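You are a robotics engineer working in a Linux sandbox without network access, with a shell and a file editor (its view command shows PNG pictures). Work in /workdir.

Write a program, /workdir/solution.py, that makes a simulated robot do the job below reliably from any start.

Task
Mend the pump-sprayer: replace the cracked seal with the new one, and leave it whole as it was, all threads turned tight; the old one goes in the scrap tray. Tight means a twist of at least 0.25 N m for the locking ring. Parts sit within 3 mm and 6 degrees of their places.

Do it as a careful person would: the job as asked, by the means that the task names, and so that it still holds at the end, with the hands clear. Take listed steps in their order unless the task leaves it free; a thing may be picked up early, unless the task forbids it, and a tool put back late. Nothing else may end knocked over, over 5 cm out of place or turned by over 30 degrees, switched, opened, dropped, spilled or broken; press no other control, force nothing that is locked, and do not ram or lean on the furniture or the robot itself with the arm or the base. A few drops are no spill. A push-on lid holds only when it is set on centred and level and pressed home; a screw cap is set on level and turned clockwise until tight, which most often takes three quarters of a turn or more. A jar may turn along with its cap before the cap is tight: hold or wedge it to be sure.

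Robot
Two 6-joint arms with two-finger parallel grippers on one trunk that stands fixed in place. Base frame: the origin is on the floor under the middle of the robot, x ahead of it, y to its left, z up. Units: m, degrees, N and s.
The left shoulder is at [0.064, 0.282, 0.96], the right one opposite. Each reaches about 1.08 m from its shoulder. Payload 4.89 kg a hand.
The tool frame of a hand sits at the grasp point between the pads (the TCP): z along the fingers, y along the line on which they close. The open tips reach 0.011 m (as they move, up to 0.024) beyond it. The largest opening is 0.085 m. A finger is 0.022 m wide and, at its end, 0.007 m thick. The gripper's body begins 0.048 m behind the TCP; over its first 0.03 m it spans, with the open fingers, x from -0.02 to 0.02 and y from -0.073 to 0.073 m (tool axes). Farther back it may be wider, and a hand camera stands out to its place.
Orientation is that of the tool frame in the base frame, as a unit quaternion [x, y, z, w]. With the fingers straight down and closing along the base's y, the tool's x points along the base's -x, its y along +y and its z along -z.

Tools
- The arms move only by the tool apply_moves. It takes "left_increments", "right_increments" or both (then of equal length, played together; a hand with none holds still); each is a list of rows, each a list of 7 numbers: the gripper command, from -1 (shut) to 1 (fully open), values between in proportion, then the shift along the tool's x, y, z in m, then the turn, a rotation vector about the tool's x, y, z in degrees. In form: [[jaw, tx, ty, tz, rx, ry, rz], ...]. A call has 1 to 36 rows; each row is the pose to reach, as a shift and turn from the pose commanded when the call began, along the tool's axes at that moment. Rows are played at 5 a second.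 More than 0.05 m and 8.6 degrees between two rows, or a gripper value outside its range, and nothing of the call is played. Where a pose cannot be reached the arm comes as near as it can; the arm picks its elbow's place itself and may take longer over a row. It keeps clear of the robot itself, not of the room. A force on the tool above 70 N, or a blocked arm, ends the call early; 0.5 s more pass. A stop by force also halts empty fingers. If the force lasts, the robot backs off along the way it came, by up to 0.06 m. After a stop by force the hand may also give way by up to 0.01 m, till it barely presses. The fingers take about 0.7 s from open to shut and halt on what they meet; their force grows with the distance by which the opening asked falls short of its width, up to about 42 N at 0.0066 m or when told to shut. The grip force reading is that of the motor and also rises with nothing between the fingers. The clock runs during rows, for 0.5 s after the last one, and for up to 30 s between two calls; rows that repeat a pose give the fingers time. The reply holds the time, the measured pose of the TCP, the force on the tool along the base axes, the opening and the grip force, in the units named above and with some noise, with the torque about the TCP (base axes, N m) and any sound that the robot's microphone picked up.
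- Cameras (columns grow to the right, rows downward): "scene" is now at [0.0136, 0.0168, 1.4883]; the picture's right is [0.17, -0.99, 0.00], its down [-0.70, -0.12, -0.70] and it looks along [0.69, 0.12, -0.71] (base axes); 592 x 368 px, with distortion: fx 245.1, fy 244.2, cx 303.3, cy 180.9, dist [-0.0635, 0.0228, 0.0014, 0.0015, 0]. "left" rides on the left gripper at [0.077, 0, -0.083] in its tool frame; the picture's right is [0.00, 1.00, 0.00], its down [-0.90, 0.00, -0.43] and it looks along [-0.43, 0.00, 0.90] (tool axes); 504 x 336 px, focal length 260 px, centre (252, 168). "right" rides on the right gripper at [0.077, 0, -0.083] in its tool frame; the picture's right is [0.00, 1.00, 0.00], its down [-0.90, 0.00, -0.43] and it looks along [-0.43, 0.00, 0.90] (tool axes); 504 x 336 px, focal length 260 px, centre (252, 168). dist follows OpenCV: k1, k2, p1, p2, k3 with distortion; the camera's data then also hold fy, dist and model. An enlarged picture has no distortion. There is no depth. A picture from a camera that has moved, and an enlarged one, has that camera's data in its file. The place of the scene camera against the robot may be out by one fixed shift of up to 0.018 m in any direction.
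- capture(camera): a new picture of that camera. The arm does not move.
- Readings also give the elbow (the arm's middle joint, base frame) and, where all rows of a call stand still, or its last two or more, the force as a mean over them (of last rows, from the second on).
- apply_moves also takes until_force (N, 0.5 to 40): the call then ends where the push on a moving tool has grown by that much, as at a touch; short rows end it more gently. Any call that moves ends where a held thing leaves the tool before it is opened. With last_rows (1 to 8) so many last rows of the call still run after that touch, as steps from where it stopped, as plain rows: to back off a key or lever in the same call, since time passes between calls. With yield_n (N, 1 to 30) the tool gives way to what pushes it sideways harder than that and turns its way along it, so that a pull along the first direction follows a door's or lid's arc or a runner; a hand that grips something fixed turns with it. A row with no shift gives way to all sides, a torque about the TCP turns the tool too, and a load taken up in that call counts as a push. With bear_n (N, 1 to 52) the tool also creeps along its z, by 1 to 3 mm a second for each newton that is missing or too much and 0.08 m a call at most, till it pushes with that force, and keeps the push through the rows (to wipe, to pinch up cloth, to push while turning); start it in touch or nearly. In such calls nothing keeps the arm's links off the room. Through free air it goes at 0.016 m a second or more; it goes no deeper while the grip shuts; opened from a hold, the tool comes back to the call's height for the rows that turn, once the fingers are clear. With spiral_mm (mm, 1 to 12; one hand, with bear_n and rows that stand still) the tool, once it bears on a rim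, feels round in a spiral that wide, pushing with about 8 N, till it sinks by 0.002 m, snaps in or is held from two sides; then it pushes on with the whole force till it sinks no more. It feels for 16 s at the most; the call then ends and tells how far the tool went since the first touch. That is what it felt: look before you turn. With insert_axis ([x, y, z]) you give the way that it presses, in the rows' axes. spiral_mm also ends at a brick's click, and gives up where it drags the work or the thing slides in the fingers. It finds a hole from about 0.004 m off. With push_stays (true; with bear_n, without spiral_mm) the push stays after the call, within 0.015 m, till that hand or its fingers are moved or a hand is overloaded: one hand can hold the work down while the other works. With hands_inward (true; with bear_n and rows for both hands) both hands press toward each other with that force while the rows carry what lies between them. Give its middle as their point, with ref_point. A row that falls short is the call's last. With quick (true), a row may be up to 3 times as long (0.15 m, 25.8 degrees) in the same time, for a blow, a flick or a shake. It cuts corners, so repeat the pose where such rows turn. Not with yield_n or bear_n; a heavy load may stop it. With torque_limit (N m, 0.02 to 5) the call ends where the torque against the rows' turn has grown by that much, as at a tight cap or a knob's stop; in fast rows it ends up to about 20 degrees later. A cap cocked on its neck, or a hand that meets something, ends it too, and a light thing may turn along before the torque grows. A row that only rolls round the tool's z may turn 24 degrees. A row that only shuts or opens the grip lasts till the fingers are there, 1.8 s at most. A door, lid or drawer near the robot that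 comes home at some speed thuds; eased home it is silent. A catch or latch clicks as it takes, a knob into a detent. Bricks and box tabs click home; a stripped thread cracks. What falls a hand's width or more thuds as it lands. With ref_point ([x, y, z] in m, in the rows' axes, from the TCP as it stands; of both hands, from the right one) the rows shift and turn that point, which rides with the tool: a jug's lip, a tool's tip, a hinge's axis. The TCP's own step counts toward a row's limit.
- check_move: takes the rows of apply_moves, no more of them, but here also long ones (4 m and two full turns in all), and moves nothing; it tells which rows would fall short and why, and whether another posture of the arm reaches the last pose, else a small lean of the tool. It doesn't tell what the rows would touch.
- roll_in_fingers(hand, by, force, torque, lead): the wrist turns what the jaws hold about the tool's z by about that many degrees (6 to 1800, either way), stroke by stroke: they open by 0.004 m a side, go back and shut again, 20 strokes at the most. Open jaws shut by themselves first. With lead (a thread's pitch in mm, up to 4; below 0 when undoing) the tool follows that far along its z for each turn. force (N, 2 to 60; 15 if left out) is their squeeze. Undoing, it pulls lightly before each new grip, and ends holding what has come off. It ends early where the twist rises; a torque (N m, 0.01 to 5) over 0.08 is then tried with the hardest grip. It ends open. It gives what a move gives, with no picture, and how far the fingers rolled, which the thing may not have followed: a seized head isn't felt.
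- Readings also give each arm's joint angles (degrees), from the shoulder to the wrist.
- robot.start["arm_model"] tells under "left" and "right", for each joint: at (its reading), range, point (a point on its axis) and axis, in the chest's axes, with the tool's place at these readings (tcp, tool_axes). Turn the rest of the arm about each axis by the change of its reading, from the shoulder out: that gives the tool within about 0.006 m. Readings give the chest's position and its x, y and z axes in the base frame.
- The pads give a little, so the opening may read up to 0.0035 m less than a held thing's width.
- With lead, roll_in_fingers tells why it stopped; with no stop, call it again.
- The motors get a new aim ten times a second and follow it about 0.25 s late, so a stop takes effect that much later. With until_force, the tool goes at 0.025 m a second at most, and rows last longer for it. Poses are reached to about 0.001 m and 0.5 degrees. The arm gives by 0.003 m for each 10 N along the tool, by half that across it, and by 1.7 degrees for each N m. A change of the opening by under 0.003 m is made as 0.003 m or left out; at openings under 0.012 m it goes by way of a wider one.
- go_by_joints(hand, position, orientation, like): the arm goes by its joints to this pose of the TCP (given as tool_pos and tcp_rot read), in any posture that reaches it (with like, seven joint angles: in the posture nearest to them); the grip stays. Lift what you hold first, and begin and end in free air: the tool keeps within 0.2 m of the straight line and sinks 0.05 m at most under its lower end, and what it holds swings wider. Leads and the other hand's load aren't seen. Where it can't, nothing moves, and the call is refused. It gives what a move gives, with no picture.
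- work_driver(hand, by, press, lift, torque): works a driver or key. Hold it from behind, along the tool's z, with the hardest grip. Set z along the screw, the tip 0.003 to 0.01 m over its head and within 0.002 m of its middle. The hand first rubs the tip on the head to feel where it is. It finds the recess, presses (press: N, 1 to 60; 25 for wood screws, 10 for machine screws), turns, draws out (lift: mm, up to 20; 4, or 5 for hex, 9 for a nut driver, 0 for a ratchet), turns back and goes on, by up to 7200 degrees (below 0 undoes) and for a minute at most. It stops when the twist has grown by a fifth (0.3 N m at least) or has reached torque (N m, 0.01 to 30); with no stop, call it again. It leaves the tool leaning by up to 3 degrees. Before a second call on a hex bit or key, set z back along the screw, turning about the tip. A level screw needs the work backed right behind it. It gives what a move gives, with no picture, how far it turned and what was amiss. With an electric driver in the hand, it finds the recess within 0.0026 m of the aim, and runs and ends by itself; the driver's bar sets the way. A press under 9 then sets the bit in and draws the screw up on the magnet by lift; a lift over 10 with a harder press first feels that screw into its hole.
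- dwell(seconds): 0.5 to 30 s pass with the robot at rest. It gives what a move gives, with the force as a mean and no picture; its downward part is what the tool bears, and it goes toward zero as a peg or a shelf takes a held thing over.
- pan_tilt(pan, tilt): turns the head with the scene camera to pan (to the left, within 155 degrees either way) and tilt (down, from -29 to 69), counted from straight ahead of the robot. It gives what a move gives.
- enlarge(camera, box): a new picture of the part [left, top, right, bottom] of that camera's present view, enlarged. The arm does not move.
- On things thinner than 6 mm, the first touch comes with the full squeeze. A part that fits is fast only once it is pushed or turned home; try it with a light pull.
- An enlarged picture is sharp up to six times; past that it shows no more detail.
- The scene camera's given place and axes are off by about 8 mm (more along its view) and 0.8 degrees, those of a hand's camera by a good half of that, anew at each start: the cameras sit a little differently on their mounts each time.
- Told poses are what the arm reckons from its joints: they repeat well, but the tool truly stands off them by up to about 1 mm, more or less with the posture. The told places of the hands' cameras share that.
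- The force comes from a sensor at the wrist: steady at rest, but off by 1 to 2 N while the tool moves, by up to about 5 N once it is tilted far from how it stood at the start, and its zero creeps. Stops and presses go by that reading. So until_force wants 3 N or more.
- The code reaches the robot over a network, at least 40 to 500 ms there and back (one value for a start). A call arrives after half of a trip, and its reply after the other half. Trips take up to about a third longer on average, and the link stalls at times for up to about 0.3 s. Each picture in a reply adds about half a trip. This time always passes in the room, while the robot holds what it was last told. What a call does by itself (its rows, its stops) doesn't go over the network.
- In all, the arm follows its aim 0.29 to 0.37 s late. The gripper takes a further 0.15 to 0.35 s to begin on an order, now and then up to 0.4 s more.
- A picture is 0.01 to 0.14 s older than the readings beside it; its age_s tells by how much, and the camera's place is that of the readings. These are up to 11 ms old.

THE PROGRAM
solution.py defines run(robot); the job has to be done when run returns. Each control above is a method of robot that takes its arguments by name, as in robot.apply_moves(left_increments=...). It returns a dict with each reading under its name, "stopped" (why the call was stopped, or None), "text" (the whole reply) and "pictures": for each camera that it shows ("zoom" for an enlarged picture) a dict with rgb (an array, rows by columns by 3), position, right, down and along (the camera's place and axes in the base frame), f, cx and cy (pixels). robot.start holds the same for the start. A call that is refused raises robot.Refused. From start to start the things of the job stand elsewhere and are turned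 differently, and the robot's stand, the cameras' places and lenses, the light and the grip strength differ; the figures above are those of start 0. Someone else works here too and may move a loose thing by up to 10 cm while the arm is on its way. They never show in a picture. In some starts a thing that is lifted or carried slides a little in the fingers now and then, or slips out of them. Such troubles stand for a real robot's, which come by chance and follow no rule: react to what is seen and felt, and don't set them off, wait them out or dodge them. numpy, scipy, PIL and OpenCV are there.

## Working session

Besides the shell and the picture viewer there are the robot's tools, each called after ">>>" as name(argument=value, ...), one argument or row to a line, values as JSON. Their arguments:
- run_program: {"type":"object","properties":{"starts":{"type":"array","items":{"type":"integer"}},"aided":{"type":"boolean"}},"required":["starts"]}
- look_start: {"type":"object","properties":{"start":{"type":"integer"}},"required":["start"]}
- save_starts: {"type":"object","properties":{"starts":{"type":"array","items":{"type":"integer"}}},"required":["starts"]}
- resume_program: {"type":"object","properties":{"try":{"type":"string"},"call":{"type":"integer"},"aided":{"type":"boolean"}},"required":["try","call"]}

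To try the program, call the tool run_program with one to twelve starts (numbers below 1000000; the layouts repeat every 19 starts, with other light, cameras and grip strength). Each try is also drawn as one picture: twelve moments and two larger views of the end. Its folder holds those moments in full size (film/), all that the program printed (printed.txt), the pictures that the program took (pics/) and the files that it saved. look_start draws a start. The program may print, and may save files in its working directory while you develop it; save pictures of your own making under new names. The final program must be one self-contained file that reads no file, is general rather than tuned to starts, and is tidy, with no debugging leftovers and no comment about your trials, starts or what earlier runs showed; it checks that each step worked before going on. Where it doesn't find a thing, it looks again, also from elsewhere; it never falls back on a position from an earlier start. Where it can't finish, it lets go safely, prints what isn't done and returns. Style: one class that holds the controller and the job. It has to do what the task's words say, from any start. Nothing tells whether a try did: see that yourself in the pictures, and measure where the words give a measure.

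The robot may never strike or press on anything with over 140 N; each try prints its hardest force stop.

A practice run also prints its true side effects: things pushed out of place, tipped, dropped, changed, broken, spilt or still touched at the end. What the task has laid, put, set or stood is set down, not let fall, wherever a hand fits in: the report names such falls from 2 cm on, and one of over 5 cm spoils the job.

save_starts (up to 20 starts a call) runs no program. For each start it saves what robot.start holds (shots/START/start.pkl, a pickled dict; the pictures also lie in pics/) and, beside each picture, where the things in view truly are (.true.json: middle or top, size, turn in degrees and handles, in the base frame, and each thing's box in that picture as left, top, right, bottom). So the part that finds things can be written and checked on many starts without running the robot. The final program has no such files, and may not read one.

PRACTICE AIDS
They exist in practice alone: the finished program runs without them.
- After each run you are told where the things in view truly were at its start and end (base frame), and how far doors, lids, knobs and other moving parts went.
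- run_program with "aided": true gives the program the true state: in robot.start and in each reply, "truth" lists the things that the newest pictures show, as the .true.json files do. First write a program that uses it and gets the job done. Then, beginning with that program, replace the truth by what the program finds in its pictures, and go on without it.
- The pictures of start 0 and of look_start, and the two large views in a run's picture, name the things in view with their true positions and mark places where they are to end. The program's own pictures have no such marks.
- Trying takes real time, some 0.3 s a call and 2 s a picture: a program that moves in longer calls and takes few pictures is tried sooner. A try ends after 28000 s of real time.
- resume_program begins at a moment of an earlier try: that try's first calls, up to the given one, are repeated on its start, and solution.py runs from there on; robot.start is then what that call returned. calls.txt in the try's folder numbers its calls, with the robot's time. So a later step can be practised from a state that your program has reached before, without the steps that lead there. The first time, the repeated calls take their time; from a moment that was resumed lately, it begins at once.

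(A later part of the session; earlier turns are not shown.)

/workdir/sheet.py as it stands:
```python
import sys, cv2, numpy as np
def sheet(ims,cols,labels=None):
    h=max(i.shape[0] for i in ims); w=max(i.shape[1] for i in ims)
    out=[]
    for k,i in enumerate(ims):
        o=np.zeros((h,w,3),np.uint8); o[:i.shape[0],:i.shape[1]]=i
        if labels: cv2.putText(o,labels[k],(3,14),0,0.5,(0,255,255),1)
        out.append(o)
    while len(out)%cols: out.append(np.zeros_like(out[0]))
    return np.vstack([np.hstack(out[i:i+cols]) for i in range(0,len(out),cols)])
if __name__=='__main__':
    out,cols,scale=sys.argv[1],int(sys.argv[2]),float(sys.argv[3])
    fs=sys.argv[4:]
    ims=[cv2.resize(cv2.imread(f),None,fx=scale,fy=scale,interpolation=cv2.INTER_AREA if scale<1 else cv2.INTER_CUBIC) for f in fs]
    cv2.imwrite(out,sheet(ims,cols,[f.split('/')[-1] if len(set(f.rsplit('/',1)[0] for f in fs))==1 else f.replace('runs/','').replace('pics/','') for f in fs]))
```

```bash
cd /workdir && for f in tmp/x2.py tmp/x4.py tmp/x5.py tmp/x6.py tmp/x7.py; do echo "## $f"; head -c 1800 $f; done
```

```text
## tmp/x2.py
def rec(d,tag,h='right'):
    snap(d,h,tag); s=d.robot.truth[TN['new seal']]; t=d.robot.truth[TN['tank']]; ax=np.array(t['centre'])-heading(t['yaw'])*.0035; r=np.array(s['centre'])-ax
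    print(tag,'r %.1f z %.1f tilt %s yaw %s | tank tilt %s yaw %s'%(np.hypot(*r[:2])*1000,s['centre'][2]*1000,s['tilt'],s['yaw']-t['yaw'],t['tilt'],t['yaw']),s['n']==d.robot.n,'R',d.read('right','contact_force'),'L',d.read('left','contact_force'))
def poke(d,h,point,inward,lean):
    z=inward*np.sin(np.radians(lean))-UP*np.cos(np.radians(lean)); best=None
    for sgn in (1,-1):
        x=np.cross(UP,inward)*sgn; y=np.cross(z,x); T=np.eye(4); T[:3,:3]=np.c_[x,y,z]
        lead=y*np.sign(y@inward); T[:3,3]=point-lead*0.007-z*0.024
        P=d.as_pose(h,T)
        if d.reachable(h,P) and (best is None or x[0]<best[1]): best=(P,x[0])
    return best[0]
def MAIN(d):
    d.survey(); d.dump('x')
    ax=d.where('tank')[:3,3]; c=d.where('new seal')[:3,3]; out=heading(bearing(c-ax)); print(ax*1000,c*1000)
    d.places.pop('new seal')
    for h in HANDS: d.openings[h]=0
    L=poke(d,'left',ax-out*0.055+UP*0.014,out,45); back=np.r_[-out*0.015,0,0,0]
    d.park('right'); d.travel('left',L+back+upward(0.03)); d.move('left',L+back); d.move('left',L-back*0.0,step=0.003,until_force=3)
    R=poke(d,'right',np.r_[c[:2],d.counter+0.010]+out*0.0225,-out,35)
    d.travel('right',R-back+upward(0.03)); d.move('right',R-back); rec(d,'before'); d.move('right',R,step=0.003)
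    for k in range(12):
        T=d.where('right'); sh=-T[:3,:3].T@out*0.004
        st=d.send('right',frame(np.outer([.5,1,1,1],sh)))
        rec(d,'p%d'%k)
        if st: print(st[:90]); break
    d.move('right',R-back); rec(d,'after')
## tmp/x4.py
def MAIN(d):
    d.readings=d.robot.dwell(seconds=0.5); d.openings['left']=0
    def st(t):
        d.robot.capture(camera='left')
        print(t,(d.pose('left')*POSE_UNITS).round(1),d.read('left','contact_force'),d.readings['stopped'],[tru(d,n)[:2] for n in('tank','barrel','ring')],d.robot.clock)
    st('start')
    d.send('left',frame(np.zeros((3,3))),bear_n=5,spiral_mm=3); st('spiral'); print(d.readings['text'][-400:])
    d.send('left',frame(np.zeros((3,3))),bear_n=5,spiral_mm=3); st('spiral'); print(d.readings['text'][-400:])
## tmp/x5.py
def MAIN(d):
    h='left'
    c=np.array([0.594,0.131,0.920]); out=(c-d.where('tank')[:3,3])*(1,1,0); az=bearing(out)%360; out=heading(az)
    d.places.pop('new seal')
    d.openings['right']=0; top=np.r_[d.where('tank')[:2,3],0.912+0.208+0.024,250,15,0]
    top[:2]+=heading(250)[:2]*0.006
    d.travel('right',top+V(0,0,.02)); d.move('right',top-V(0,0,.01),step=.002,until_force=5)
    T=tool_frame(np.r_[c+out*0.001+UP*0.003,az,32,0])@frame(-UP*0.012)
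    P=d.as_pose(h,T); R=d.as_pose(h,T@frame(-UP*0.05)); d.openings[h]=0.058
    d.travel(h,R); d.move(h,P,step=0.004,until_force=6)
    def rec(tag):
        snap(d,h,tag); s=d.robot.truth[TN['new seal']]; t=d.robot.truth[TN['tank']]; ax=np.array(t['centre'])-heading(t['yaw'])*.0035; r=np.array(s['centre'])-ax
        print(tag,'r %.1f z %.1f tilt %s yaw %s | tank tilt %s yaw %s'%(np.hypot(*r[:2])*1000,s['centre'][2]*1000,s['tilt'],s['yaw']-t['yaw'],t['tilt'],t['yaw']),'F',d.read(h,'contact_force'),'T',d.read(h,'ft_torque').tolist(),'w %.1f'%(d.read(h,'gripper_width')*1000),'R',d.read('right','contact_force'))
    rec('open')
    d.send('right',frame(np.zeros((12,3))),bear_n=45,push_stays=True,insert_axis=(-d.where('right')[2,:3]).tolist()); rec('press')
    d.grip(h,0.0); rec('g')
    T=frame(out*0.004)@T
    k=c-out*0.018
    for ax,name in ((UP,'vertical'),(np.cross(UP,out),'tangential'),(out,'radial')):
        for a in ((15,-15,0) if name!='tangential' else (-12,-24,0)):
            try: d.move(h,d.as_pose(h,frame(k,ax*a)@frame(-k)@T),step=0.002)
            except RuntimeError as e: print(str(e)[:100])
            rec(name+str(a))
## tmp/x6.py
def MAIN(d):
    d.readings=d.robot.dwell(seconds=0.5); d.openings['left']=0.028
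    def st(t):
        d.robot.capture(camera='left')
        s=d.robot.truth[TN['old seal']]
        print(t,'%.1f'%d.robot.clock,'w %.1f'%(d.read('left','gripper_width')*1000),d.read('left','finger_force'),np.array(s['centre'])*1000-d.pose('left')[:3]*1000,s['tilt'])
    P=d.pose('left')
    for step in (.01,.02,.03,.04):
        for k in range(1,7):
            try: d.move('left',P+V(-.038*4*(k%2),-.014*4*(k%2),0),step=step)
            except RuntimeError as e: print(k,e); st(step); return
        st(step)
## tmp/x7.py
def MAIN(d):
    h='left'
    for dy,dx in ((0,0),(.0015,0),(-.0015,0),(.002,0),(0,.0012),(0,-.0012)):
        LOG('=====',dx,dy)
        g=d.grip
        def grip(hand,w):
            r=g(hand,w)
            if w==0 and hand==h: d.move(h,d.pose(h)+V(dx,dy,0))
            return r
        d.grip=grip
        try:
            d.take('barrel'); LOG('TOOK',tru(d,'old seal'),tru(d,'barrel'))
            d.set_down(h,'barrel','tank')
        except RuntimeError as e: LOG('ERR',e)
        del d.grip
```

```bash
cd /workdir && cat tmp/slides.py; for r in 043 048 050 055; do python3 tmp/slides.py $r; done 2>&1 | cut -c1-200 | head -50; grep -n "left the tool" runs/0[345]*/log.txt | cut -c1-170 | head -30
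```

```text
import glob,re,sys
for f in sorted(glob.glob('runs/'+sys.argv[1]+'_*/log.txt')):
    out=[];cur=None
    for l in open(f):
        m=re.match(r'\s*(\d+)\s+([\d.]+)\s+measure (.+?) on (left|right): (\w+).*rel \[(.*?)\] w ([\d.]+) N ([\d.]+)',l)
        if m:
            n=m[3]; z=float(m[6].split()[2])
            if cur!=n: out.append('| '+n[:7]); cur=n
            out.append('%.0f'%z+('' if m[5]=='ok' else '?'))
        if '!!' in l and 'left the tool' in l: out.append('LEFT')
        if '> release' in l: cur=None
    print(f[5:-8],' '.join(out))
043_start202 | plunger 96 96 | ring 25 25 | barrel 115 118 | old sea 27 27 | new sea 28 29 | barrel 115 114 | ring 24 25 | plunger 97 99
043_start205 | plunger 97 98 | ring 25 25 | barrel 115 115 | old sea 28 30 | old sea 34 34 33 33 33 34 | old sea 31 27 24 | old sea 32 28 | new sea 28 25 25 | new sea 29 28 | barrel 115 115 | ring 24 
043_start229 | plunger 97 96 | ring 26 26 | barrel 114 114 | old sea 29 29
043_start232 | plunger 95 95 | ring 25 25 | barrel 116 115 | old sea 28 28 | new sea 27 27 | barrel 114 114 | ring 25 25 | plunger 96 97
043_start240 | plunger 95 95 | ring 26 26 | barrel 115 115 | old sea 29 29 | old sea 28 28 | new sea 28 29 | barrel 114 114 | ring 24 24 | plunger 97 97
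043_start243 | plunger 97 98 97 | ring 26 25 | barrel 114 115 | old sea 28 28 | new sea 29 29
048_start202 | plunger 96 96 | ring 26 25 | barrel 119 120 | old sea 32 35 | new sea 25 24 24 24 24 24 25 24 23 23 24 25 23 24 25 25 25 25 24 24 23 24 25 24 24 24 24 24 25 25 24 24
048_start205 | plunger 97 97 | ring 25 26 | barrel 115 115 | old sea 29 28 | new sea 27 26 | barrel 116 114 | ring 24 25 | plunger 97 97
048_start222 | plunger 97 97 | ring 24 24 | barrel 116 116 | old sea 31 29 | new sea 28 28 | barrel 114 113 | ring 24 25 | plunger 97 97
048_start224 | plunger 95 96 | ring 26 26 | barrel 115 116 | old sea 29 29 | new sea 28 28 | barrel 114 114 | ring 24 24 24 24 | ring 25 25 | plunger 97 97
048_start229 | plunger 97 96 | ring 26 26 | barrel 116 115 | old sea 30 31 | new sea 28 27 | barrel 114 113 | ring 24 25 | plunger 97 98
048_start239 LEFT | plunger 96 99 | ring 26 26 26 26 | barrel 115 114 | old sea 28 28 | new sea 27 26 | barrel 115 115 | ring 24 23 | plunger 95 95
048_start240 | plunger 96 96 | ring 26 26 | barrel 115 115 | old sea 30 29 | new sea 27 27 | barrel 113 112 | ring 24 25 | plunger 96 97
048_start243 | plunger 97 98 97 | ring 26 26 | barrel 115 115 | old sea 30 29 | new sea 27 27 | barrel 115 114 | ring 24 24 | plunger 97 97
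050_start380 | plunger 96 96 | ring 26 26 | barrel 115 117 | old sea 30 LEFT 30 31 29 LEFT | old sea 30 32 31 | new sea 26 24 | barrel 115 114 | ring 25 25 | plunger 97 100
050_start381 | plunger 98 98 | ring 25 24 | barrel 114 113 | old sea 30 31 | new sea 29 30 | barrel 114 114 | ring 25 25 | plunger 98 97
050_start382 | plunger 95 96 | ring 25 25 | barrel 113 113 | old sea 30 30 | new sea 27 27 | barrel 115 114 | ring 24 24 | plunger 96 97
050_start384 | plunger 96 95 | ring 25 25 | barrel 116 115 | old sea 29 29
050_start388 | plunger 96 100 | ring 26 25 | barrel 116 116 | old sea 28 28 | new sea 27 26 | barrel 115 115 | ring 24 24 | plunger 96 96
050_start389 | plunger 96 96 96 | ring 25 25 | barrel 114 113 | old sea 29 28 | new sea 26 26 | barrel 115 114 | ring 24 24 | plunger 98 97
050_start390 | plunger 96 96 | ring 25 24 | barrel 114 115 | old sea 30 31 | new sea 25 25 | barrel 115 115 | ring 24 24 | plunger 96 97
050_start391 | plunger 96 96 | ring 25 18 | barrel 115 115 | old sea 29 30 | new sea 26 26 | barrel 115 114 | ring 25 18 | plunger 96 100
050_start394 | plunger 97 97 | ring 25 25 | barrel 115 115 | old sea 30 34 | new sea 27 27 | barrel 115 117 | ring 25 25 | plunger 97 97
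050_start396 | plunger 96 96 | ring 26 25 | barrel 114 114 | old sea 29 30 | new sea 27 27 | barrel 115 114 | ring 25 25 | plunger 96 95
055_start399 | plunger 95 95 | ring 25 26 | barrel 115 115 | old sea 30 30 | new sea 28 30 | barrel 114 113 | ring 24 24 | plunger 97 96
055_start400 | plunger 96 96 | ring 26 26 | barrel 114 113 | old sea 30 29 | new sea 27 26 | barrel 115 114 | ring 24 24 | plunger 96 96
055_start401 | plunger 95 95 | ring 26 26 | barrel 114 113 | old sea 29 28 | new sea 27 27 | barrel 115 113 | barrel 114 113 | barrel 114 113 | ring 24 24 | plunger 95 96
055_start403 | plunger 97 96 | ring 25 25 | barrel 116 115 | old sea 30 32 | new sea 27 28 | barrel 113 113 | ring 24 24 | plunger 95 96
055_start407 | plunger 97 97 | ring 25 25 | barrel 114 114 | old sea 30 30 | new sea 26 26 | barrel 115 115 | ring 25 25 | plunger 96 96
055_start408 | plunger 96 97 96 | ring 25 25 | barrel 113 113 | old sea 30 31 | new sea 26 27 | barrel 116 114 | ring 24 25 | plunger 97 104
055_start409 | plunger 97 96 | ring 26 25 | barrel 116 116 | old sea 30 31 | new sea 25 25 | barrel 115 114 | ring 25 25 | plunger 96 96
055_start410 | plunger 97 97 | ring 25 25 25 25 | barrel 116 116 | old sea 29 29 | new sea 26 27 | barrel 116 114 | ring 24 24 | plunger 97 97
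055_start411 | plunger 96 96 96 | ring 26 26 | barrel 114 115 | old sea 31 29 | new sea 26 25 | barrel 115 115 | ring 25 25 | plunger 97 97
055_start412 | plunger 96 97 97 | ring 24 24 | barrel 113 113 | old sea 29 29 | new sea 27 28 | barrel 114 115 | ring 24 24 | plunger 96 98
runs/030_start7/log.txt:7:  72  210.4     !! apply_moves ['stopped in row 9 (left hand): the held thing left the tool; the commanded pose is now the measured one']
runs/031_start202/log.txt:176: 144  454.7       !! apply_moves ['heard: thud', 'stopped in row 11 (left hand): the held thing left the tool; the commanded pose is now the
runs/031_start202/log.txt:177: 144  454.7    RAISE set_down RuntimeError('the left hand was stopped: stopped in row 11 (left hand): the held thing left the tool; the comm
runs/031_start205/log.txt:176: 144  445.3       !! apply_moves ['heard: thud', 'stopped in row 10 (left hand): the held thing left the tool; the commanded pose is now the
runs/031_start205/log.txt:177: 144  445.3    RAISE set_down RuntimeError('the left hand was stopped: stopped in row 10 (left hand): the held thing left the tool; the comm
runs/032_start202/log.txt:1:  15  489.9     !! apply_moves ['heard: thud', 'stopped in row 5 (left hand): the held thing left the tool; the commanded pose is now the meas
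runs/033_start202/log.txt:1:  16  505.3     !! apply_moves ['heard: thud', 'stopped in row 6 (left hand): the held thing left the tool; the commanded pose is now the meas
runs/037_start236/log.txt:348: 306  760.7       !! apply_moves ['stopped in row 7 (left hand): the held thing left the tool; the commanded pose is now the measured one']
runs/037_start240/log.txt:207: 171  464.5       !! apply_moves ['heard: thud', 'stopped in row 27 (left hand): the held thing left the tool; the commanded pose is now the
runs/037_start240/log.txt:208: 171  464.5    RAISE set_down RuntimeError('the left hand was stopped: stopped in row 27 (left hand): the held thing left the tool; the comm
runs/038_start240/log.txt:48: 238  602.5     !! apply_moves ['stopped in row 11 (left hand): the held thing left the tool; the commanded pose is now the measured one']
runs/038_start240/log.txt:49: 239  602.5  shake 0.045 LOST ax1 stopped in row 11 (left hand): the held thing left the tool; rel z -36.3 tilt 0 w 30.9 N 0.0
runs/038_start240/log.txt:65: 262  646.7     !! apply_moves ['stopped in row 8 (left hand): the held thing left the tool; the commanded pose is now the measured one']
runs/038_start240/log.txt:66: 263  646.7  shake 0.045 LOST ax1 stopped in row 8 (left hand): the held thing left the tool;  rel z -35.9 tilt 0 w 20.1 N 0.2
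runs/039_start240/log.txt:25: 198  520.4     !! apply_moves ['heard: thud', 'stopped in row 17 (left hand): the held thing left the tool; the commanded pose is now the me
runs/039_start240/log.txt:37:RuntimeError: the left hand was stopped: stopped in row 17 (left hand): the held thing left the tool; the commanded pose is now the measured 
runs/048_start239/log.txt:53:  43  149.2       !! apply_moves ['stopped in row 6 (right hand): the held thing left the tool; the commanded pose is now the measured one']
runs/050_start380/log.txt:191: 156  457.1       !! apply_moves ['heard: thud', 'stopped in row 1 (left hand): the held thing left the tool; the commanded pose is now the 
runs/050_start380/log.txt:192: 156  457.1    RAISE set_down RuntimeError('the left hand was stopped: stopped in row 1 (left hand): the held thing left the tool; the comma
runs/050_start380/log.txt:292: 223  675.1       !! apply_moves ['stopped in row 1 (left hand): the held thing left the tool; the commanded pose is now the measured one']
runs/050_start380/log.txt:293: 223  675.1    RAISE take RuntimeError('the left hand was stopped: stopped in row 1 (left hand): the held thing left the tool; the commanded
```

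```bash
cd /workdir && n=$(grep -n "transfer old seal" runs/050_start380/log.txt | head -1 | cut -d: -f1); sed -n "$n,+45p" runs/050_start380/log.txt | cut -c1-190; ls runs/050_start380 | grep -v "^m[0-9]\|state" | tr '\n' ' '
```

```text
 141  417.9  > transfer old seal tray
 141  417.9   > take old seal
 141  417.9    > steady
 141  417.9    > grasp left old seal
 141  417.9     travel left [ 680.8   51.6 1127.8  209.6    0.    -0. ]
 143  425.8     guarded left free short [ 0.   0.1 -0.1] z 1127.7 F [-0.7  0.8  0.3]
 144  425.8     measure tank on None: ok e0.68 c0.88 at [672.   65.3 910.2] lean 0.0 moved [-0.3  0.  -0.3]  p0.73  
 144  425.8     measure old seal on tank: ok e0.84 c0.91 at [ 672.6   65.8 1053.8] lean 0.6 moved [ 0.   0.3 -0.2]  rel [ -0.3   0.8 143.6] 
 146  432.0     guarded left free short [-0.2  0.  -0.8] z 1081.6 F [-0.6  1.2  0.8]
 147  432.0     measure tank on None: ok e0.77 c0.90 at [671.8  65.2 909.5] lean 0.0 moved [-0.2 -0.1 -0.7]  p0.78  
 147  432.0     measure old seal on tank: ok e0.87 c0.93 at [ 672.5   65.4 1053.8] lean 0.0 moved [ 0.  -0.3  0.6]  rel [ -0.    0.7 144.2] 
 149  437.0     grip left 0.0105 -> 0.0123 N 7.3 F [-0.6  0.5  1.2]
 149  437.0    lift [0.0, 0.0, 30.0]
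 150  440.0    guarded left free short [-0.3 -0.1  0.1] z 1112.7 F [0. 0. 0.]
 151  440.0    measure old seal on left: ok e0.89 c0.96 at [ 673.1   65.3 1082.8] lean 0.4 moved [ 0.9  0.  -1.2]  rel [-0.6 15.8 29.8] w 12.3 N 7.2
 151  440.0   > let_go
 152  442.9    grip right 0.06 -> 0.0604 N 0.1 F [ 0.6 -0.1  0.1]
 153  445.1    travel right [ 360. -420. 1300.  180.    0.    0.]
 154  451.5   > set_down left old seal tray
 154  451.5    travel left [436.8 140.9 973.7 233.    0.4   0.2]
 156  457.1       !! apply_moves ['heard: thud', 'stopped in row 1 (left hand): the held thing left the tool; the commanded pose is now the measured one']
 156  457.1    RAISE set_down RuntimeError('the left hand was stopped: stopped in row 1 (left hand): the held thing left the tool; the commanded pose is now the measured one')
 156  457.1   > review
 156  457.1    travel left [ 596.3  109.  1269.9  149.9    0.     0. ]
 158  462.1    travel left [ 596.3  109.  1269.9   74.9    0.     0. ]
 160  466.1    travel left [ 527.1  149.1 1269.9  119.9  -22.     0. ]
 162  469.3    travel left [ 423.3  209.3 1229.9  149.9   20.     0. ]
 164  473.3    travel left [ 596.3  109.  1269.9  224.9    0.     0. ]
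 166  478.2    travel left [ 527.1  149.1 1269.9  259.9  -15.     0. ]
 168  481.3    travel left [ 360.  420. 1300.  180.    0.    0.]
 169  486.0    measure tank on None: ok e0.75 c0.93 at [672.2  65.4 910.3] lean 0.0 moved [0.4 0.2 0.8]  p0.68  
 169  486.0    measure tank on None: ok e0.75 c0.93 at [672.2  65.5 910.3] lean 0.0 moved [ 0.   0.1 -0. ]  p0.68  
 169  486.0    measure old seal on tank: FAIL e0.00 c-1.00 at [ 672.2   65.5 1053.9] lean 0.0 moved [0. 0. 0.]  rel [  0.   -0.  143.6] 
 169  486.0    measure tray on None: ok e0.94 c0.99 at [409.9 130.4 909.6] lean 0.0 moved [ 0.2 -0.7 -0.5]   
 169  486.0    measure old seal on tray: FAIL e0.53 c-1.00 at [409.9 130.4 913.9] lean 0.0 moved [0. 0. 0.]  rel [0.  0.  4.3] 
 169  486.0    > detect old seal
 169  486.0     measure old seal on None: ok e0.85 c0.55 at [417.5 113.6 908.8] lean 0.0 moved [ 1.1  2.2 -1.1]   
 169  486.0    measure tank on None: ok e0.76 c0.93 at [672.2  65.5 910.3] lean 0.0 moved [ 0. -0.  0.]  p0.68  
 169  486.0    measure ring on tank: FAIL e0.01 c-1.00 at [ 672.2   65.5 1045.9] lean 0.0 moved [0. 0. 0.]  rel [  0.   -0.  135.6] 
 169  486.0    > detect ring
 169  486.0     measure ring on None: ok e0.86 c0.95 at [593.9 -56.  909.7] lean 0.0 moved [ 0.3  0.2 -0.2]   
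 169  486.0    measure block on None: ok e0.87 c0.98 at [496.6 256.8 910.1] lean 0.0 moved [ 0.2  0.4 -0. ]   
 169  486.0    measure tray on None: ok e0.94 c0.99 at [409.9 130.3 909.5] lean 0.0 moved [-0.  -0.1 -0.1]   
 169  486.0    measure tank on None: ok e0.76 c0.93 at [672.2  65.5 910.3] lean 0.0 moved [-0.  0.  0.]  p0.68  
 169  486.0    measure new seal on tank: FAIL e0.00 c-1.00 at [ 672.2   65.5 1053.9] lean 0.0 moved [0. 0. 0.]  rel [  0.   -0.  143.6] 
 169  486.0    > detect new seal
calls.txt film film.png log.txt pics printed.txt solution.py 
```

```bash
cd /workdir && cat src/b_model.py; ls runs/050_start380/m*oldseal* | tr '\n' ' '; n=$(grep -n "> detect new seal" runs/050_start380/log.txt | sed -n 2p | cut -d: -f1); sed -n "$n,+130p" runs/050_start380/log.txt | grep "old seal\|grip\|RAISE\|guarded" | cut -c1-170
```

```text
    # ------------------------------------------------------------------ models of the things

    @staticmethod
    def turned_shape(name):
        """Surface points, sharp rims, side walls and the filled section of a turned part."""
        shape = {'skin': [], 'rims': [], 'walls': [], 'tubes': [], 'section': np.zeros((640, 240), np.uint8)}
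        for colour, corners in SECTIONS[name]:
            cv2.fillPoly(shape['section'], [np.int32(np.array(corners) * 4)], 1)
            corners = np.array(corners) / 1000
            for before, here, after in zip(np.roll(corners, 1, 0), corners, np.roll(corners, -1, 0)):
                normals = [np.array([d[1], -d[0]]) / np.hypot(*d) for d in (here - before, after - here)]
                if here[0] > 0 and np.linalg.det(normals) > 0.4:
                    out = (normals[0] + normals[1]) * 0.0005
                    shape['rims'].append((colour, circle(*here, 48), circle(*here + out, 48),
                                          np.cross(UP, circle(1, 0, 48))))
                if normals[1][0] > 0.5 and np.hypot(*(after - here)) > 0.003:
                    shape['walls'].append((colour, line(here, after, 0.0015)[1:-1], normals[1]))
                for radius, height in line(here, after, 0.005)[:-1] if normals[1][0] > -0.5 else []:
                    shape['skin'].append((colour, circle(radius, height, int(radius * 1200) + 1)))
        for colour, radius, start, end in TUBES if name == 'tank' else []:
            start, end = (np.array([x, 0, height]) / 1000 for x, height in (start, end))
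            ball = np.vstack([np.eye(3), -np.eye(3)]) * radius / 1000
            shape['skin'] += [(colour, centre + ball) for centre in line(start, end, 0.006)]
            if colour == 'green':
                shape['tubes'].append((colour, radius / 1000, start, end))
        return shape

    @staticmethod
    def box_shape(name):
        """Surface points and sharp rims of the block or the tray."""
        colour, (length, width, height) = BOXES[name]
        corners = np.array([(1, 1, 0), (-1, 1, 0), (-1, -1, 0), (1, -1, 0)]) * (length, width, 0) / 2
        shape = {'skin': [], 'rims': [], 'walls': [], 'tubes': []}
        for start, end in zip(corners, np.roll(corners, -1, 0)):
            side = line(start, end, 0.005)[1:-1]
            shape['skin'] += [(colour, side + UP * level) for level in line(0, height, 0.012)]
            for inset in (0, 0.003) if name == 'tray' else (0,):
                top = side[1:-1] * (1 - 2 * inset / np.array([length, width, 1])) + UP * height
                shape['rims'].append((colour, top, top + UP * 0.001, np.tile(end - start, (len(top), 1))))
        for x, radius in HOLES.values() if name == 'block' else []:
            rim = circle(radius, height, 48) + (x, 0, 0)
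            shape['rims'].append((colour, rim, rim + UP * 0.001, np.cross(UP, circle(1, 0, 48))))
            shape['skin'] += [(tint, circle(radius + margin, height, 24) + (x, 0, 0))
                              for tint, margin in ((colour, 0.002), ('dark', -0.002))]
        return shape

    def where(self, name):
        """Frame of a thing or a hand in the base frame."""
        if name in HANDS:
            return tool_frame(self.pose(name))
        parent, offset = self.places[name]
        return offset if parent is None else self.where(parent) @ offset

    def attach(self, name, parent, where=None):
        """Note that a thing rides on another one or a hand, or with no parent stands by itself."""
        where = self.where(name) if where is None else where
        self.places[name] = (parent, where if parent is None else np.linalg.inv(self.where(parent)) @ where)

    def group(self, name):
        """A thing and all that rides on it."""
        riders = [other for other, (parent, _) in self.places.items() if parent == name]
        return [name] + [member for other in riders for member in self.group(other)]

    def skin(self, names):
        """Surface points of things in the base frame, and the colour of each."""
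        points, colours = [np.zeros((0, 3))], []
        for name in names:
            where = self.where(name)
            for colour, patch in self.shapes[name]['skin']:
                points.append(apply(where, patch))
                colours += [colour] * len(patch)
        return np.vstack(points), np.array(colours)

    def inside(self, name, points):
        """Which points lie in a thing's solid body."""
        local = apply(np.linalg.inv(self.where(name)), points)
        if name in BOXES:
            size = np.array(BOXES[name][1])
            return (name == 'block') & (np.abs(local - UP * size / 2) < size / 2).all(-1)
        section = self.shapes[name]['section']
        row = np.rint(local[..., 2] * 4000).astype(int)
        column = np.rint(np.hypot(local[..., 0], local[..., 1]) * 4000).astype(int)
        near = (row >= 0) & (row < section.shape[0]) & (column < section.shape[1])
        return near & (section[row * near, column * near] > 0)

runs/050_start380/m125_oldseal.jpg runs/050_start380/m127_oldseal.jpg runs/050_start380/m129_oldseal.jpg runs/050_start380/m131_oldseal.jpg runs/050_start380/m144_oldseal.jpg runs/050_start380/m147_oldseal.jpg runs/050_start380/m151_oldseal.jpg runs/050_start380/m169_oldseal.jpg runs/050_start380/m169_oldseal_FAIL.jpg runs/050_start380/m172_oldseal.jpg runs/050_start380/m175_oldseal.jpg runs/050_start380/m179_oldseal.jpg runs/050_start380/m182_oldseal.jpg runs/050_start380/m185_oldseal.jpg runs/050_start380/m191_oldseal.jpg runs/050_start380/m193_oldseal_FAIL.jpg runs/050_start380/m209_oldseal_FAIL.jpg runs/050_start380/m213_oldseal.jpg runs/050_start380/m213_oldseal_FAIL.jpg runs/050_start380/m217_oldseal.jpg runs/050_start380/m220_oldseal.jpg runs/050_start380/m236_oldseal.jpg runs/050_start380/m236_oldseal_FAIL.jpg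 runs/050_start380/m239_oldseal.jpg runs/050_start380/m242_oldseal.jpg runs/050_start380/m246_oldseal.jpg runs/050_start380/m250_oldseal.jpg runs/050_start380/m253_oldseal.jpg runs/050_start380/m259_oldseal.jpg runs/050_start380/m261_oldseal.jpg  169  486.0   > take old seal
 169  486.0    > grasp left old seal
 171  527.1     guarded left free short [0.7 1.2 0. ] z 983.4 F [-0.1  0.4  1.1]
 172  527.1     measure old seal on None: ok e0.63 c0.75 at [420.1 113.7 910. ] lean 0.3 moved [2.5 0.  1.2]   
 174  532.8     guarded left free short [-0.1 -0.1  0.1] z 938.6 F [-0.9  0.2  0. ]
 175  532.8     measure old seal on None: ok e0.63 c0.78 at [420.7 113.9 911. ] lean 0.2 moved [0.6 0.3 1.1]   
 177  537.2     grip left 0.0105 -> 0.012 N 3.5 F [-0.2  0.4  0.7]
 178  540.2    guarded left free short [-0.3  0.3 -0.5] z 968.2 F [-0.4  0.3 -0.5]
 179  540.2    measure old seal on left: ok e0.71 c0.97 at [420.1 113.6 938.1] lean 2.5 moved [-0.2 -0.6 -2.4]  rel [  0.6 -16.   30.1] w 12.0 N 4.0
 179  540.2   > set_down left old seal tray
 182  543.6    measure old seal on left: ok e0.71 c0.94 at [433.9 126.8 943.1] lean 13.9 moved [-0.8 -0.5 -0.6]  rel [  1.3 -16.6  30.7] w 12.0 N 3.5
 185  547.5    measure old seal on left: ok e0.74 c0.89 at [434.5 128.4 945.8] lean 2.6 moved [-0.6  0.6  1.3]  rel [  1.6 -16.1  29.2] w 12.0 N 3.8
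 187  554.2    guarded left stop short [ 0.6 -0.2  6.4] z 942.0 F [0.9 0.2 0.8]
 187  554.2    > release left old seal tray
 188  556.4     grip left 0.026 -> 0.026 N 0.1 F [1.2 0.5 0.7]
 188  556.4     > strip left old seal
 189  558.8      guarded left free short [ 0.5 -0.7  5.8] z 939.1 F [-1.5  0.8 13.5]
 191  561.2      measure old seal on tray: ok e0.62 c0.93 at [418.5 125.2 916.5] lean 1.0 moved [ 6.4 -6.4  3.2]  rel [-8.5 -4.2  6.6] 
 193  563.6   measure old seal on tray: FAIL e0.11 c-1.00 at [418.5 125.2 916.5] lean 1.0 moved [0. 0. 0.]  rel [-8.5 -4.2  6.6] 
 206  592.6   > take old seal
 206  592.6    > grasp left old seal
 208  630.0     guarded left free short [ 0.7 -0.3  0.8] z 990.4 F [0.  0.7 0.2]
 209  630.0     measure old seal on tray: FAIL e0.09 c-1.00 at [417.7 125.5 916.1] lean 1.0 moved [0. 0. 0.]  rel [-8.5 -4.2  6.6] 
 209  630.0     > find old seal
 213  638.8      measure old seal on tank: FAIL e0.00 c-1.00 at [ 672.4   66.  1053.9] lean 0.0 moved [0. 0. 0.]  rel [ -0.   -0.  143.3] 
 213  638.8      measure old seal on tray: ok e0.86 c0.59 at [425.1 116.5 913.9] lean 5.3 moved [ 10.  -13.4   0. ]  rel [-16.3  -3.7   3.8] 
 216  663.3     guarded left free short [ 0.4  0.3 -0.3] z 988.3 F [0.  0.6 0.6]
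 217  663.3     measure old seal on tray: ok e0.61 c0.74 at [426.3 115.6 910.8] lean 5.2 moved [ 1.1 -0.8 -3.1]  rel [-17.6  -4.4   0.7] 
 219  669.0     guarded left free short [ 0.4 -0.1  0.5] z 943.9 F [-0.2  0.6  0.5]
 220  669.0     measure old seal on tray: ok e0.62 c0.78 at [426.8 115.6 911. ] lean 4.8 moved [ 0.4 -0.2  0.5]  rel [-17.9  -4.7   1.2] 
 222  674.2     grip left 0.0105 -> 0.0091 N 20.7 F [-1.   1.1  6.5]
 223  675.1    RAISE take RuntimeError('the left hand was stopped: stopped in row 1 (left hand): the held thing left the tool; the commanded pose is now the measured one'
 236  703.9    measure old seal on tank: FAIL e0.00 c-1.00 at [ 672.2   65.5 1053.9] lean 0.0 moved [0. 0. 0.]  rel [  0.   -0.  143.4] 
 236  703.9    measure old seal on tray: FAIL e0.45 c-1.00 at [409.5 133.6 913.9] lean 0.0 moved [0. 0. 0.]  rel [0.  0.  4.3] 
 236  703.9    > detect old seal
 236  703.9     measure old seal on None: ok e0.83 c0.58 at [425.7 118.  909. ] lean 0.0 moved [-0.5  2.  -0.9]   
 236  703.9   > take old seal
 236  703.9    > grasp left old seal
 238  749.7     guarded left free short [ 0.9  0.4 -0.4] z 983.0 F [-0.3  0.6  0.7]
 239  749.7     measure old seal on None: ok e0.63 c0.75 at [427.5 118.4 910.2] lean 0.2 moved [1.8 0.4 1.2]   
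 241  755.4     guarded left free short [0.  0.3 0.2] z 938.9 F [-0.6  0.6  1. ]
 242  755.4     measure old seal on None: ok e0.66 c0.79 at [427.7 118.1 911.4] lean 0.0 moved [ 0.1 -0.2  1.2]   
 244  760.2     grip left 0.0105 -> 0.0131 N 8.0 F [-0.2  1.   0.2]
 245  763.2    guarded left free short [-0.3 -0.8  0.2] z 968.3 F [ 0.2  1.3 -0.3]
 246  763.2    measure old seal on left: ok e0.73 c0.97 at [428.1 117.7 937.8] lean 1.3 moved [ 0.7  0.3 -3.8]  rel [ -0.3 -16.4  30.5] w 13.1 N 8.3
 246  763.2   > set_down left old seal tray
 248  777.3    guarded left free short [-0.4 -0.1  0.8] z 975.1 F [0.4 0.5 0.4]
 250  777.3    measure old seal on left: ok e0.69 c0.93 at [422.9 153.1 943.6] lean 15.4 moved [ 0.1 -1.1 -1.2]  rel [  0.6 -17.1  31.6] w 13.1 N 8.7
 253  781.3    measure old seal on left: ok e0.76 c0.92 at [423.4 148.8 943. ] lean 4.3 moved [-1.7 -1.8 -0.3]  rel [  3.  -16.6  31.2] w 13.1 N 7.8
 255  787.7    guarded left stop short [-0.6  0.4  6.3] z 943.5 F [0.2 1.6 1.9]
 255  787.7    > release left old seal tray
 256  789.9     grip left 0.026 -> 0.026 N 0.0 F [0.9 2.1 1.9]
 256  789.9     > strip left old seal
 257  792.3      guarded left free short [ 0.2 -0.6  4.3] z 939.9 F [-0.5  2.6 10.9]
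```

```bash
cd /workdir && cat src/c_vision.py
```

```text
    # ------------------------------------------------------------------ pictures

    @staticmethod
    def white_balance(picture):
        """Gains that make the palest of a picture's bright parts neutral."""
        pixels = cv2.blur(picture['rgb'].astype(np.float32) / 255, (5, 5)).reshape(-1, 3)
        pixels = pixels[pixels.max(1) < 0.95]
        pixels = pixels[pixels.max(1) >= np.percentile(pixels.max(1), 70)]
        paleness = pixels.min(1) / pixels.max(1)
        white = np.median(pixels[paleness >= np.percentile(paleness, 70)], axis=0)
        return white.mean() / white

    def colour_masks(self, camera, picture):
        """A picture, balanced and smoothed, and where it shows each of the known colours."""
        rgb = cv2.GaussianBlur(picture['rgb'].astype(np.float32) / 255 * self.gains[camera], (0, 0), 0.8)
        hsv = cv2.cvtColor(rgb, cv2.COLOR_RGB2HSV)
        hsv[..., 0] = (hsv[..., 0] + 60) % 360 - 60
        masks = {name: ((hsv >= low) & (hsv <= high)).all(-1) for name, (low, high) in COLOURS.items()}
        grey, window = np.sqrt(rgb).mean(2), (max(3, int(picture['f'] / 80)),) * 2
        masks['plain white'] = masks['white'] & (cv2.blur(grey ** 2, window) - cv2.blur(grey, window) ** 2 < 0.02 ** 2)
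        masks['dark'] = hsv[..., 2] < 0.6 * ndimage.maximum_filter(hsv[..., 2], int(picture['f'] / 12))
        return rgb, masks

    def develop(self, hand, picture):
        """A hand camera's picture with its calibrated place, its colour masks and the hand's state."""
        left, _, right = np.linalg.svd(np.column_stack([picture[k] for k in ('right', 'down', 'along')]))
        told = frame(picture['position'])
        told[:3, :3] = left @ right
        rgb, masks = self.colour_masks(hand, picture)
        self.brackets[hand] = np.linalg.inv(self.where(hand)) @ told
        return {'hand': hand, 'told': told, 'f': picture['f'], 'centre': (picture['cx'], picture['cy']),
                'image': np.sqrt(rgb), 'masks': masks, 'raw': picture['rgb'],
                'tool': self.where(hand), 'opening': self.read(hand, 'gripper_width')}

    def camera(self, view):
        """Calibrated frame of the camera that took a view."""
        return view['told'] @ self.mounts[view['hand']]

    def project(self, view, points):
        """Pixel coordinates (array indices) of points; far outside the picture when behind it."""
        local = apply(np.linalg.inv(self.camera(view)), points)
        return local[..., :2] / np.maximum(local[..., 2:], 1e-4) * view['f'] + view['centre'] - 0.5

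    @staticmethod
    def sample(image, pixels):
        """Values of an image at pixel coordinates, not a number outside it."""
        flat = np.clip(pixels, -9, 9999).astype(np.float32).reshape(-1, 2)
        padded = np.resize(flat, (len(flat) // 1024 + 1, 1024, 2))
        values = cv2.remap(np.asarray(image, np.float32), padded, None, cv2.INTER_LINEAR, borderValue=(np.nan,) * 4)
        return values.reshape(-1, *image.shape[2:])[:len(flat)].reshape(pixels.shape[:-1] + image.shape[2:])

    def capture(self, hand):
        return self.develop(hand, self.robot.capture(camera=hand)['pictures'][hand])

    def enlarge(self, hand, points):
        """A view of the part of a hand camera's picture that holds these points."""
        size = self.lenses[hand]['size']
        pixels = self.project(dict(self.lenses[hand], hand=hand, told=self.where(hand) @ self.brackets[hand]), points)
        share = np.clip((np.ptp(pixels, axis=0) + 36) / size, 0.2, 1).max()
        if share > 0.85:
            return self.capture(hand)
        corner = np.clip((pixels.min(0) + pixels.max(0) - share * size) / 2, 0, size * (1 - share))
        box = [int(value) for value in (*corner, *corner + share * size)]
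        return self.develop(hand, self.robot.enlarge(camera=hand, box=box)['pictures']['zoom'])

    def silhouette(self, view, bodies):
        """The pixels of a view that these bodies cover; each is the hull of some points."""
        covered = np.zeros(view['raw'].shape[:2], np.uint8)
        for points in bodies:
            cv2.fillConvexPoly(covered, cv2.convexHull(np.int32(self.project(view, points).clip(-3000, 3000))), 1)
        return covered > 0

    def hidden(self, eye, points, things, skip=0):
        """Which points these things hide from an eye, not counting the first `skip` mm of the way."""
        sight = (eye - points) / np.linalg.norm(eye - points, axis=1, keepdims=True)
        steps = np.r_[np.arange(skip, 20), np.arange(20, 110, 2), np.arange(110, 300, 8)] / 1000
        rays = points[:, None] + sight[:, None] * steps[:, None]
        return np.any([self.inside(name, rays).any(-1) for name in things], axis=0)

    def visible(self, view, points, skip=0):
        """Which points are in the picture and hidden neither by a known thing nor by the fingers."""
        pixels = self.project(view, points)
        framed = ((pixels > 2) & (pixels < np.array(view['raw'].shape[1::-1]) - 3)).all(-1)
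        eye = self.camera(view)[:3, 3]
        distance = np.linalg.norm(points - eye, axis=1, keepdims=True)
        shares = np.minimum(np.arange(0.05, 0.17, 0.002), distance - 0.002) / distance
        rays = eye + (points - eye)[:, None] * shares[..., None]
        x, y, z = np.moveaxis(apply(np.linalg.inv(view['tool']), rays), -1, 0)
        gap, back = np.abs(y) - view['opening'] / 2, self.fingertip(view['opening']) - z
        finger = ((np.abs(x) < 0.012) & (back > -0.001) & (back < 0.08)
                  & (gap > 0) & (gap < 0.011 + 0.5 * np.maximum(back - 0.02, 0)))
        return framed & ~finger.any(-1) & ~self.hidden(eye, points, self.places, skip)

    def outline(self, view, names):
        """Points on the edges of things that a view should show, their directions and colours."""
        edges = []
        for name in names:
            where, shape = self.where(name), self.shapes[name]
            eye = apply(np.linalg.inv(where), self.camera(view)[None, :3, 3])[0]
            pieces = list(shape['rims'])
            for (colour, wall, normal), side in itertools.product(shape['walls'], (-1, 1)):
                cosine = (wall[0, 0] - normal[1] * (eye[2] - wall[0, 1]) / normal[0]) / np.hypot(*eye[:2])
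                if abs(cosine) < 0.98:
                    plane = np.array([heading(bearing(eye) + side * np.degrees(np.arccos(cosine))), UP])
                    pieces.append((colour, wall @ plane, (wall + normal * 0.0007) @ plane,
                                   np.tile((-normal[1], normal[0]) @ plane, (len(wall), 1))))
            for colour, radius, start, end in shape['tubes']:
                across = np.cross(end - start, eye - start)
                core = line(start, end, 0.002)
                for out in np.outer((-1, 1), across / np.linalg.norm(across)):
                    pieces.append((colour, core + out * radius, core, np.tile(end - start, (len(core), 1))))
            edges += [(apply(where, on), apply(where, off), along @ where[:3, :3].T, [colour] * len(on))
                      for colour, on, off, along in pieces]
        on, off, along, colours = (np.concatenate(column) for column in zip(*edges))
        seen = self.visible(view, off)
        return on[seen], along[seen] / np.linalg.norm(along[seen], axis=1, keepdims=True), colours[seen]

    def edge_evidence(self, view, names, pivot, reach):
        """For each expected edge point: how much the picture looks like that edge at each offset across
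        it, and how far a shift (m) or a tilt (degrees) of the pivot frame carries it. Offsets
        count in mm, or in steps of two pixels where those are longer."""
        points, along, colours = self.outline(view, names)
        pixels = self.project(view, points)
        tangent = self.project(view, points + along * 1e-4) - pixels
        tangent /= np.linalg.norm(tangent, axis=1, keepdims=True)
        distance = np.linalg.norm(points - self.camera(view)[:3, 3], axis=1, keepdims=True)
        scale = np.maximum(view['f'] / distance / 1000, 2)
        normal = tangent[:, ::-1] * (1, -1)
        motions = [np.tile(axis, (len(points), 1)) for axis in pivot[:3, :3].T]
        motions += [np.cross(axis, points - pivot[:3, 3]) * np.pi / 180 for axis in pivot[:3, :3].T]
        gain = np.column_stack([((self.project(view, points + motion * 1e-4) - pixels) * normal).sum(1)
                                for motion in motions]) * 1e4 / scale
        offsets = np.arange(-reach, reach + 0.01, EDGE_STEP)
        across = pixels[:, None] + (normal * scale)[:, None] * offsets[:, None]
        strips = [across[:, :, None] + (normal * side)[:, None, None]
                  + tangent[:, None, None] * np.array([-2, 0, 2])[:, None] for side in (-1, 1, -3, 3)]
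        near, far = (self.sample(view['image'], strip).mean(2) for strip in strips[:2])
        step = np.linalg.norm(near - far, axis=-1)
        coloured = np.zeros_like(step)
        for colour in set(colours):
            rows = colours == colour
            sides = [self.sample(view['masks'][colour], strip[rows]).mean(2) for strip in strips[2:]]
            coloured[rows] = np.maximum(*sides) ** 2
        evidence = np.nan_to_num(coloured * step ** 2 / (step ** 2 + 0.025 ** 2))
        peak = np.nan_to_num(step) * (evidence > 0.2)
        ridge = (peak >= ndimage.maximum_filter1d(peak, 5, axis=1)) * evidence
        return ridge, gain

    def fit(self, name, views, spread, pivot=None):
        """Move a thing's model till its edges lie on those in the views, starting within about `spread`
        (three shifts in m, three tilts in degrees) along the pivot's axes. Returns the share of the
        expected edges that were found."""
        names = self.group(name)
        spread = np.maximum(spread, 1e-6)
        moved = np.zeros(6)
        random = np.random.default_rng(0)
        for width in (1.0, 0.4, 0.15, 0.06, 0.03):
            about = self.where(name) if pivot is None else pivot
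            reach = 2 + round(2500 * spread[:3].max() * width)
            ridge, gain = (np.vstack(part) for part in
                           zip(*[self.edge_evidence(view, names, about, reach) for view in views]))
            if len(ridge) < 25:
                return 0.0
            blur = 0.25 + 0.5 * width
            offsets = np.arange(ridge.shape[1]) * EDGE_STEP - reach
            closeness = -0.5 * (np.arange(-12, 13) * EDGE_STEP / blur) ** 2
            response = np.exp(ndimage.grey_dilation(np.log(ridge + 1e-9), structure=closeness[None], mode='nearest'))
            best = np.zeros(6)
            for shrink in (1, 0.4, 0.15):
                trials = np.vstack([best, best + random.normal(size=(700, 6)) * spread * width * shrink])
                index = np.rint((trials @ gain.T + reach) / EDGE_STEP).clip(0, len(offsets) - 1).astype(int)
                support = response[np.arange(len(gain)), index].mean(1)
                best = trials[np.argmax(support - 0.004 * (((moved + trials) / spread) ** 2).sum(1))]
            for _ in range(4):
                weight = ridge * np.exp(-0.5 * ((offsets - (gain @ best)[:, None]) / blur) ** 2)
                found, weight = offsets[weight.argmax(1)], weight.max(1)
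                normal = gain.T * weight
                best = np.linalg.solve(normal @ gain + np.diag(spread ** -2.0), normal @ found - moved / spread ** 2)
            moved += best
            shift = about @ frame(best[:3], best[3:]) @ np.linalg.inv(about)
            self.attach(name, self.places[name][0], shift @ self.where(name))
        near = np.abs(offsets - (gain @ best)[:, None]) < 0.7
        return float(((ridge * near).max(1) > 0.3).mean())
```

```bash
cd /workdir && python3 sheet.py tmp/s.png 3 0.8 runs/050_start380/m{151,172,175,179,220,261}_oldseal.jpg && echo ok
```

```text
ok
```

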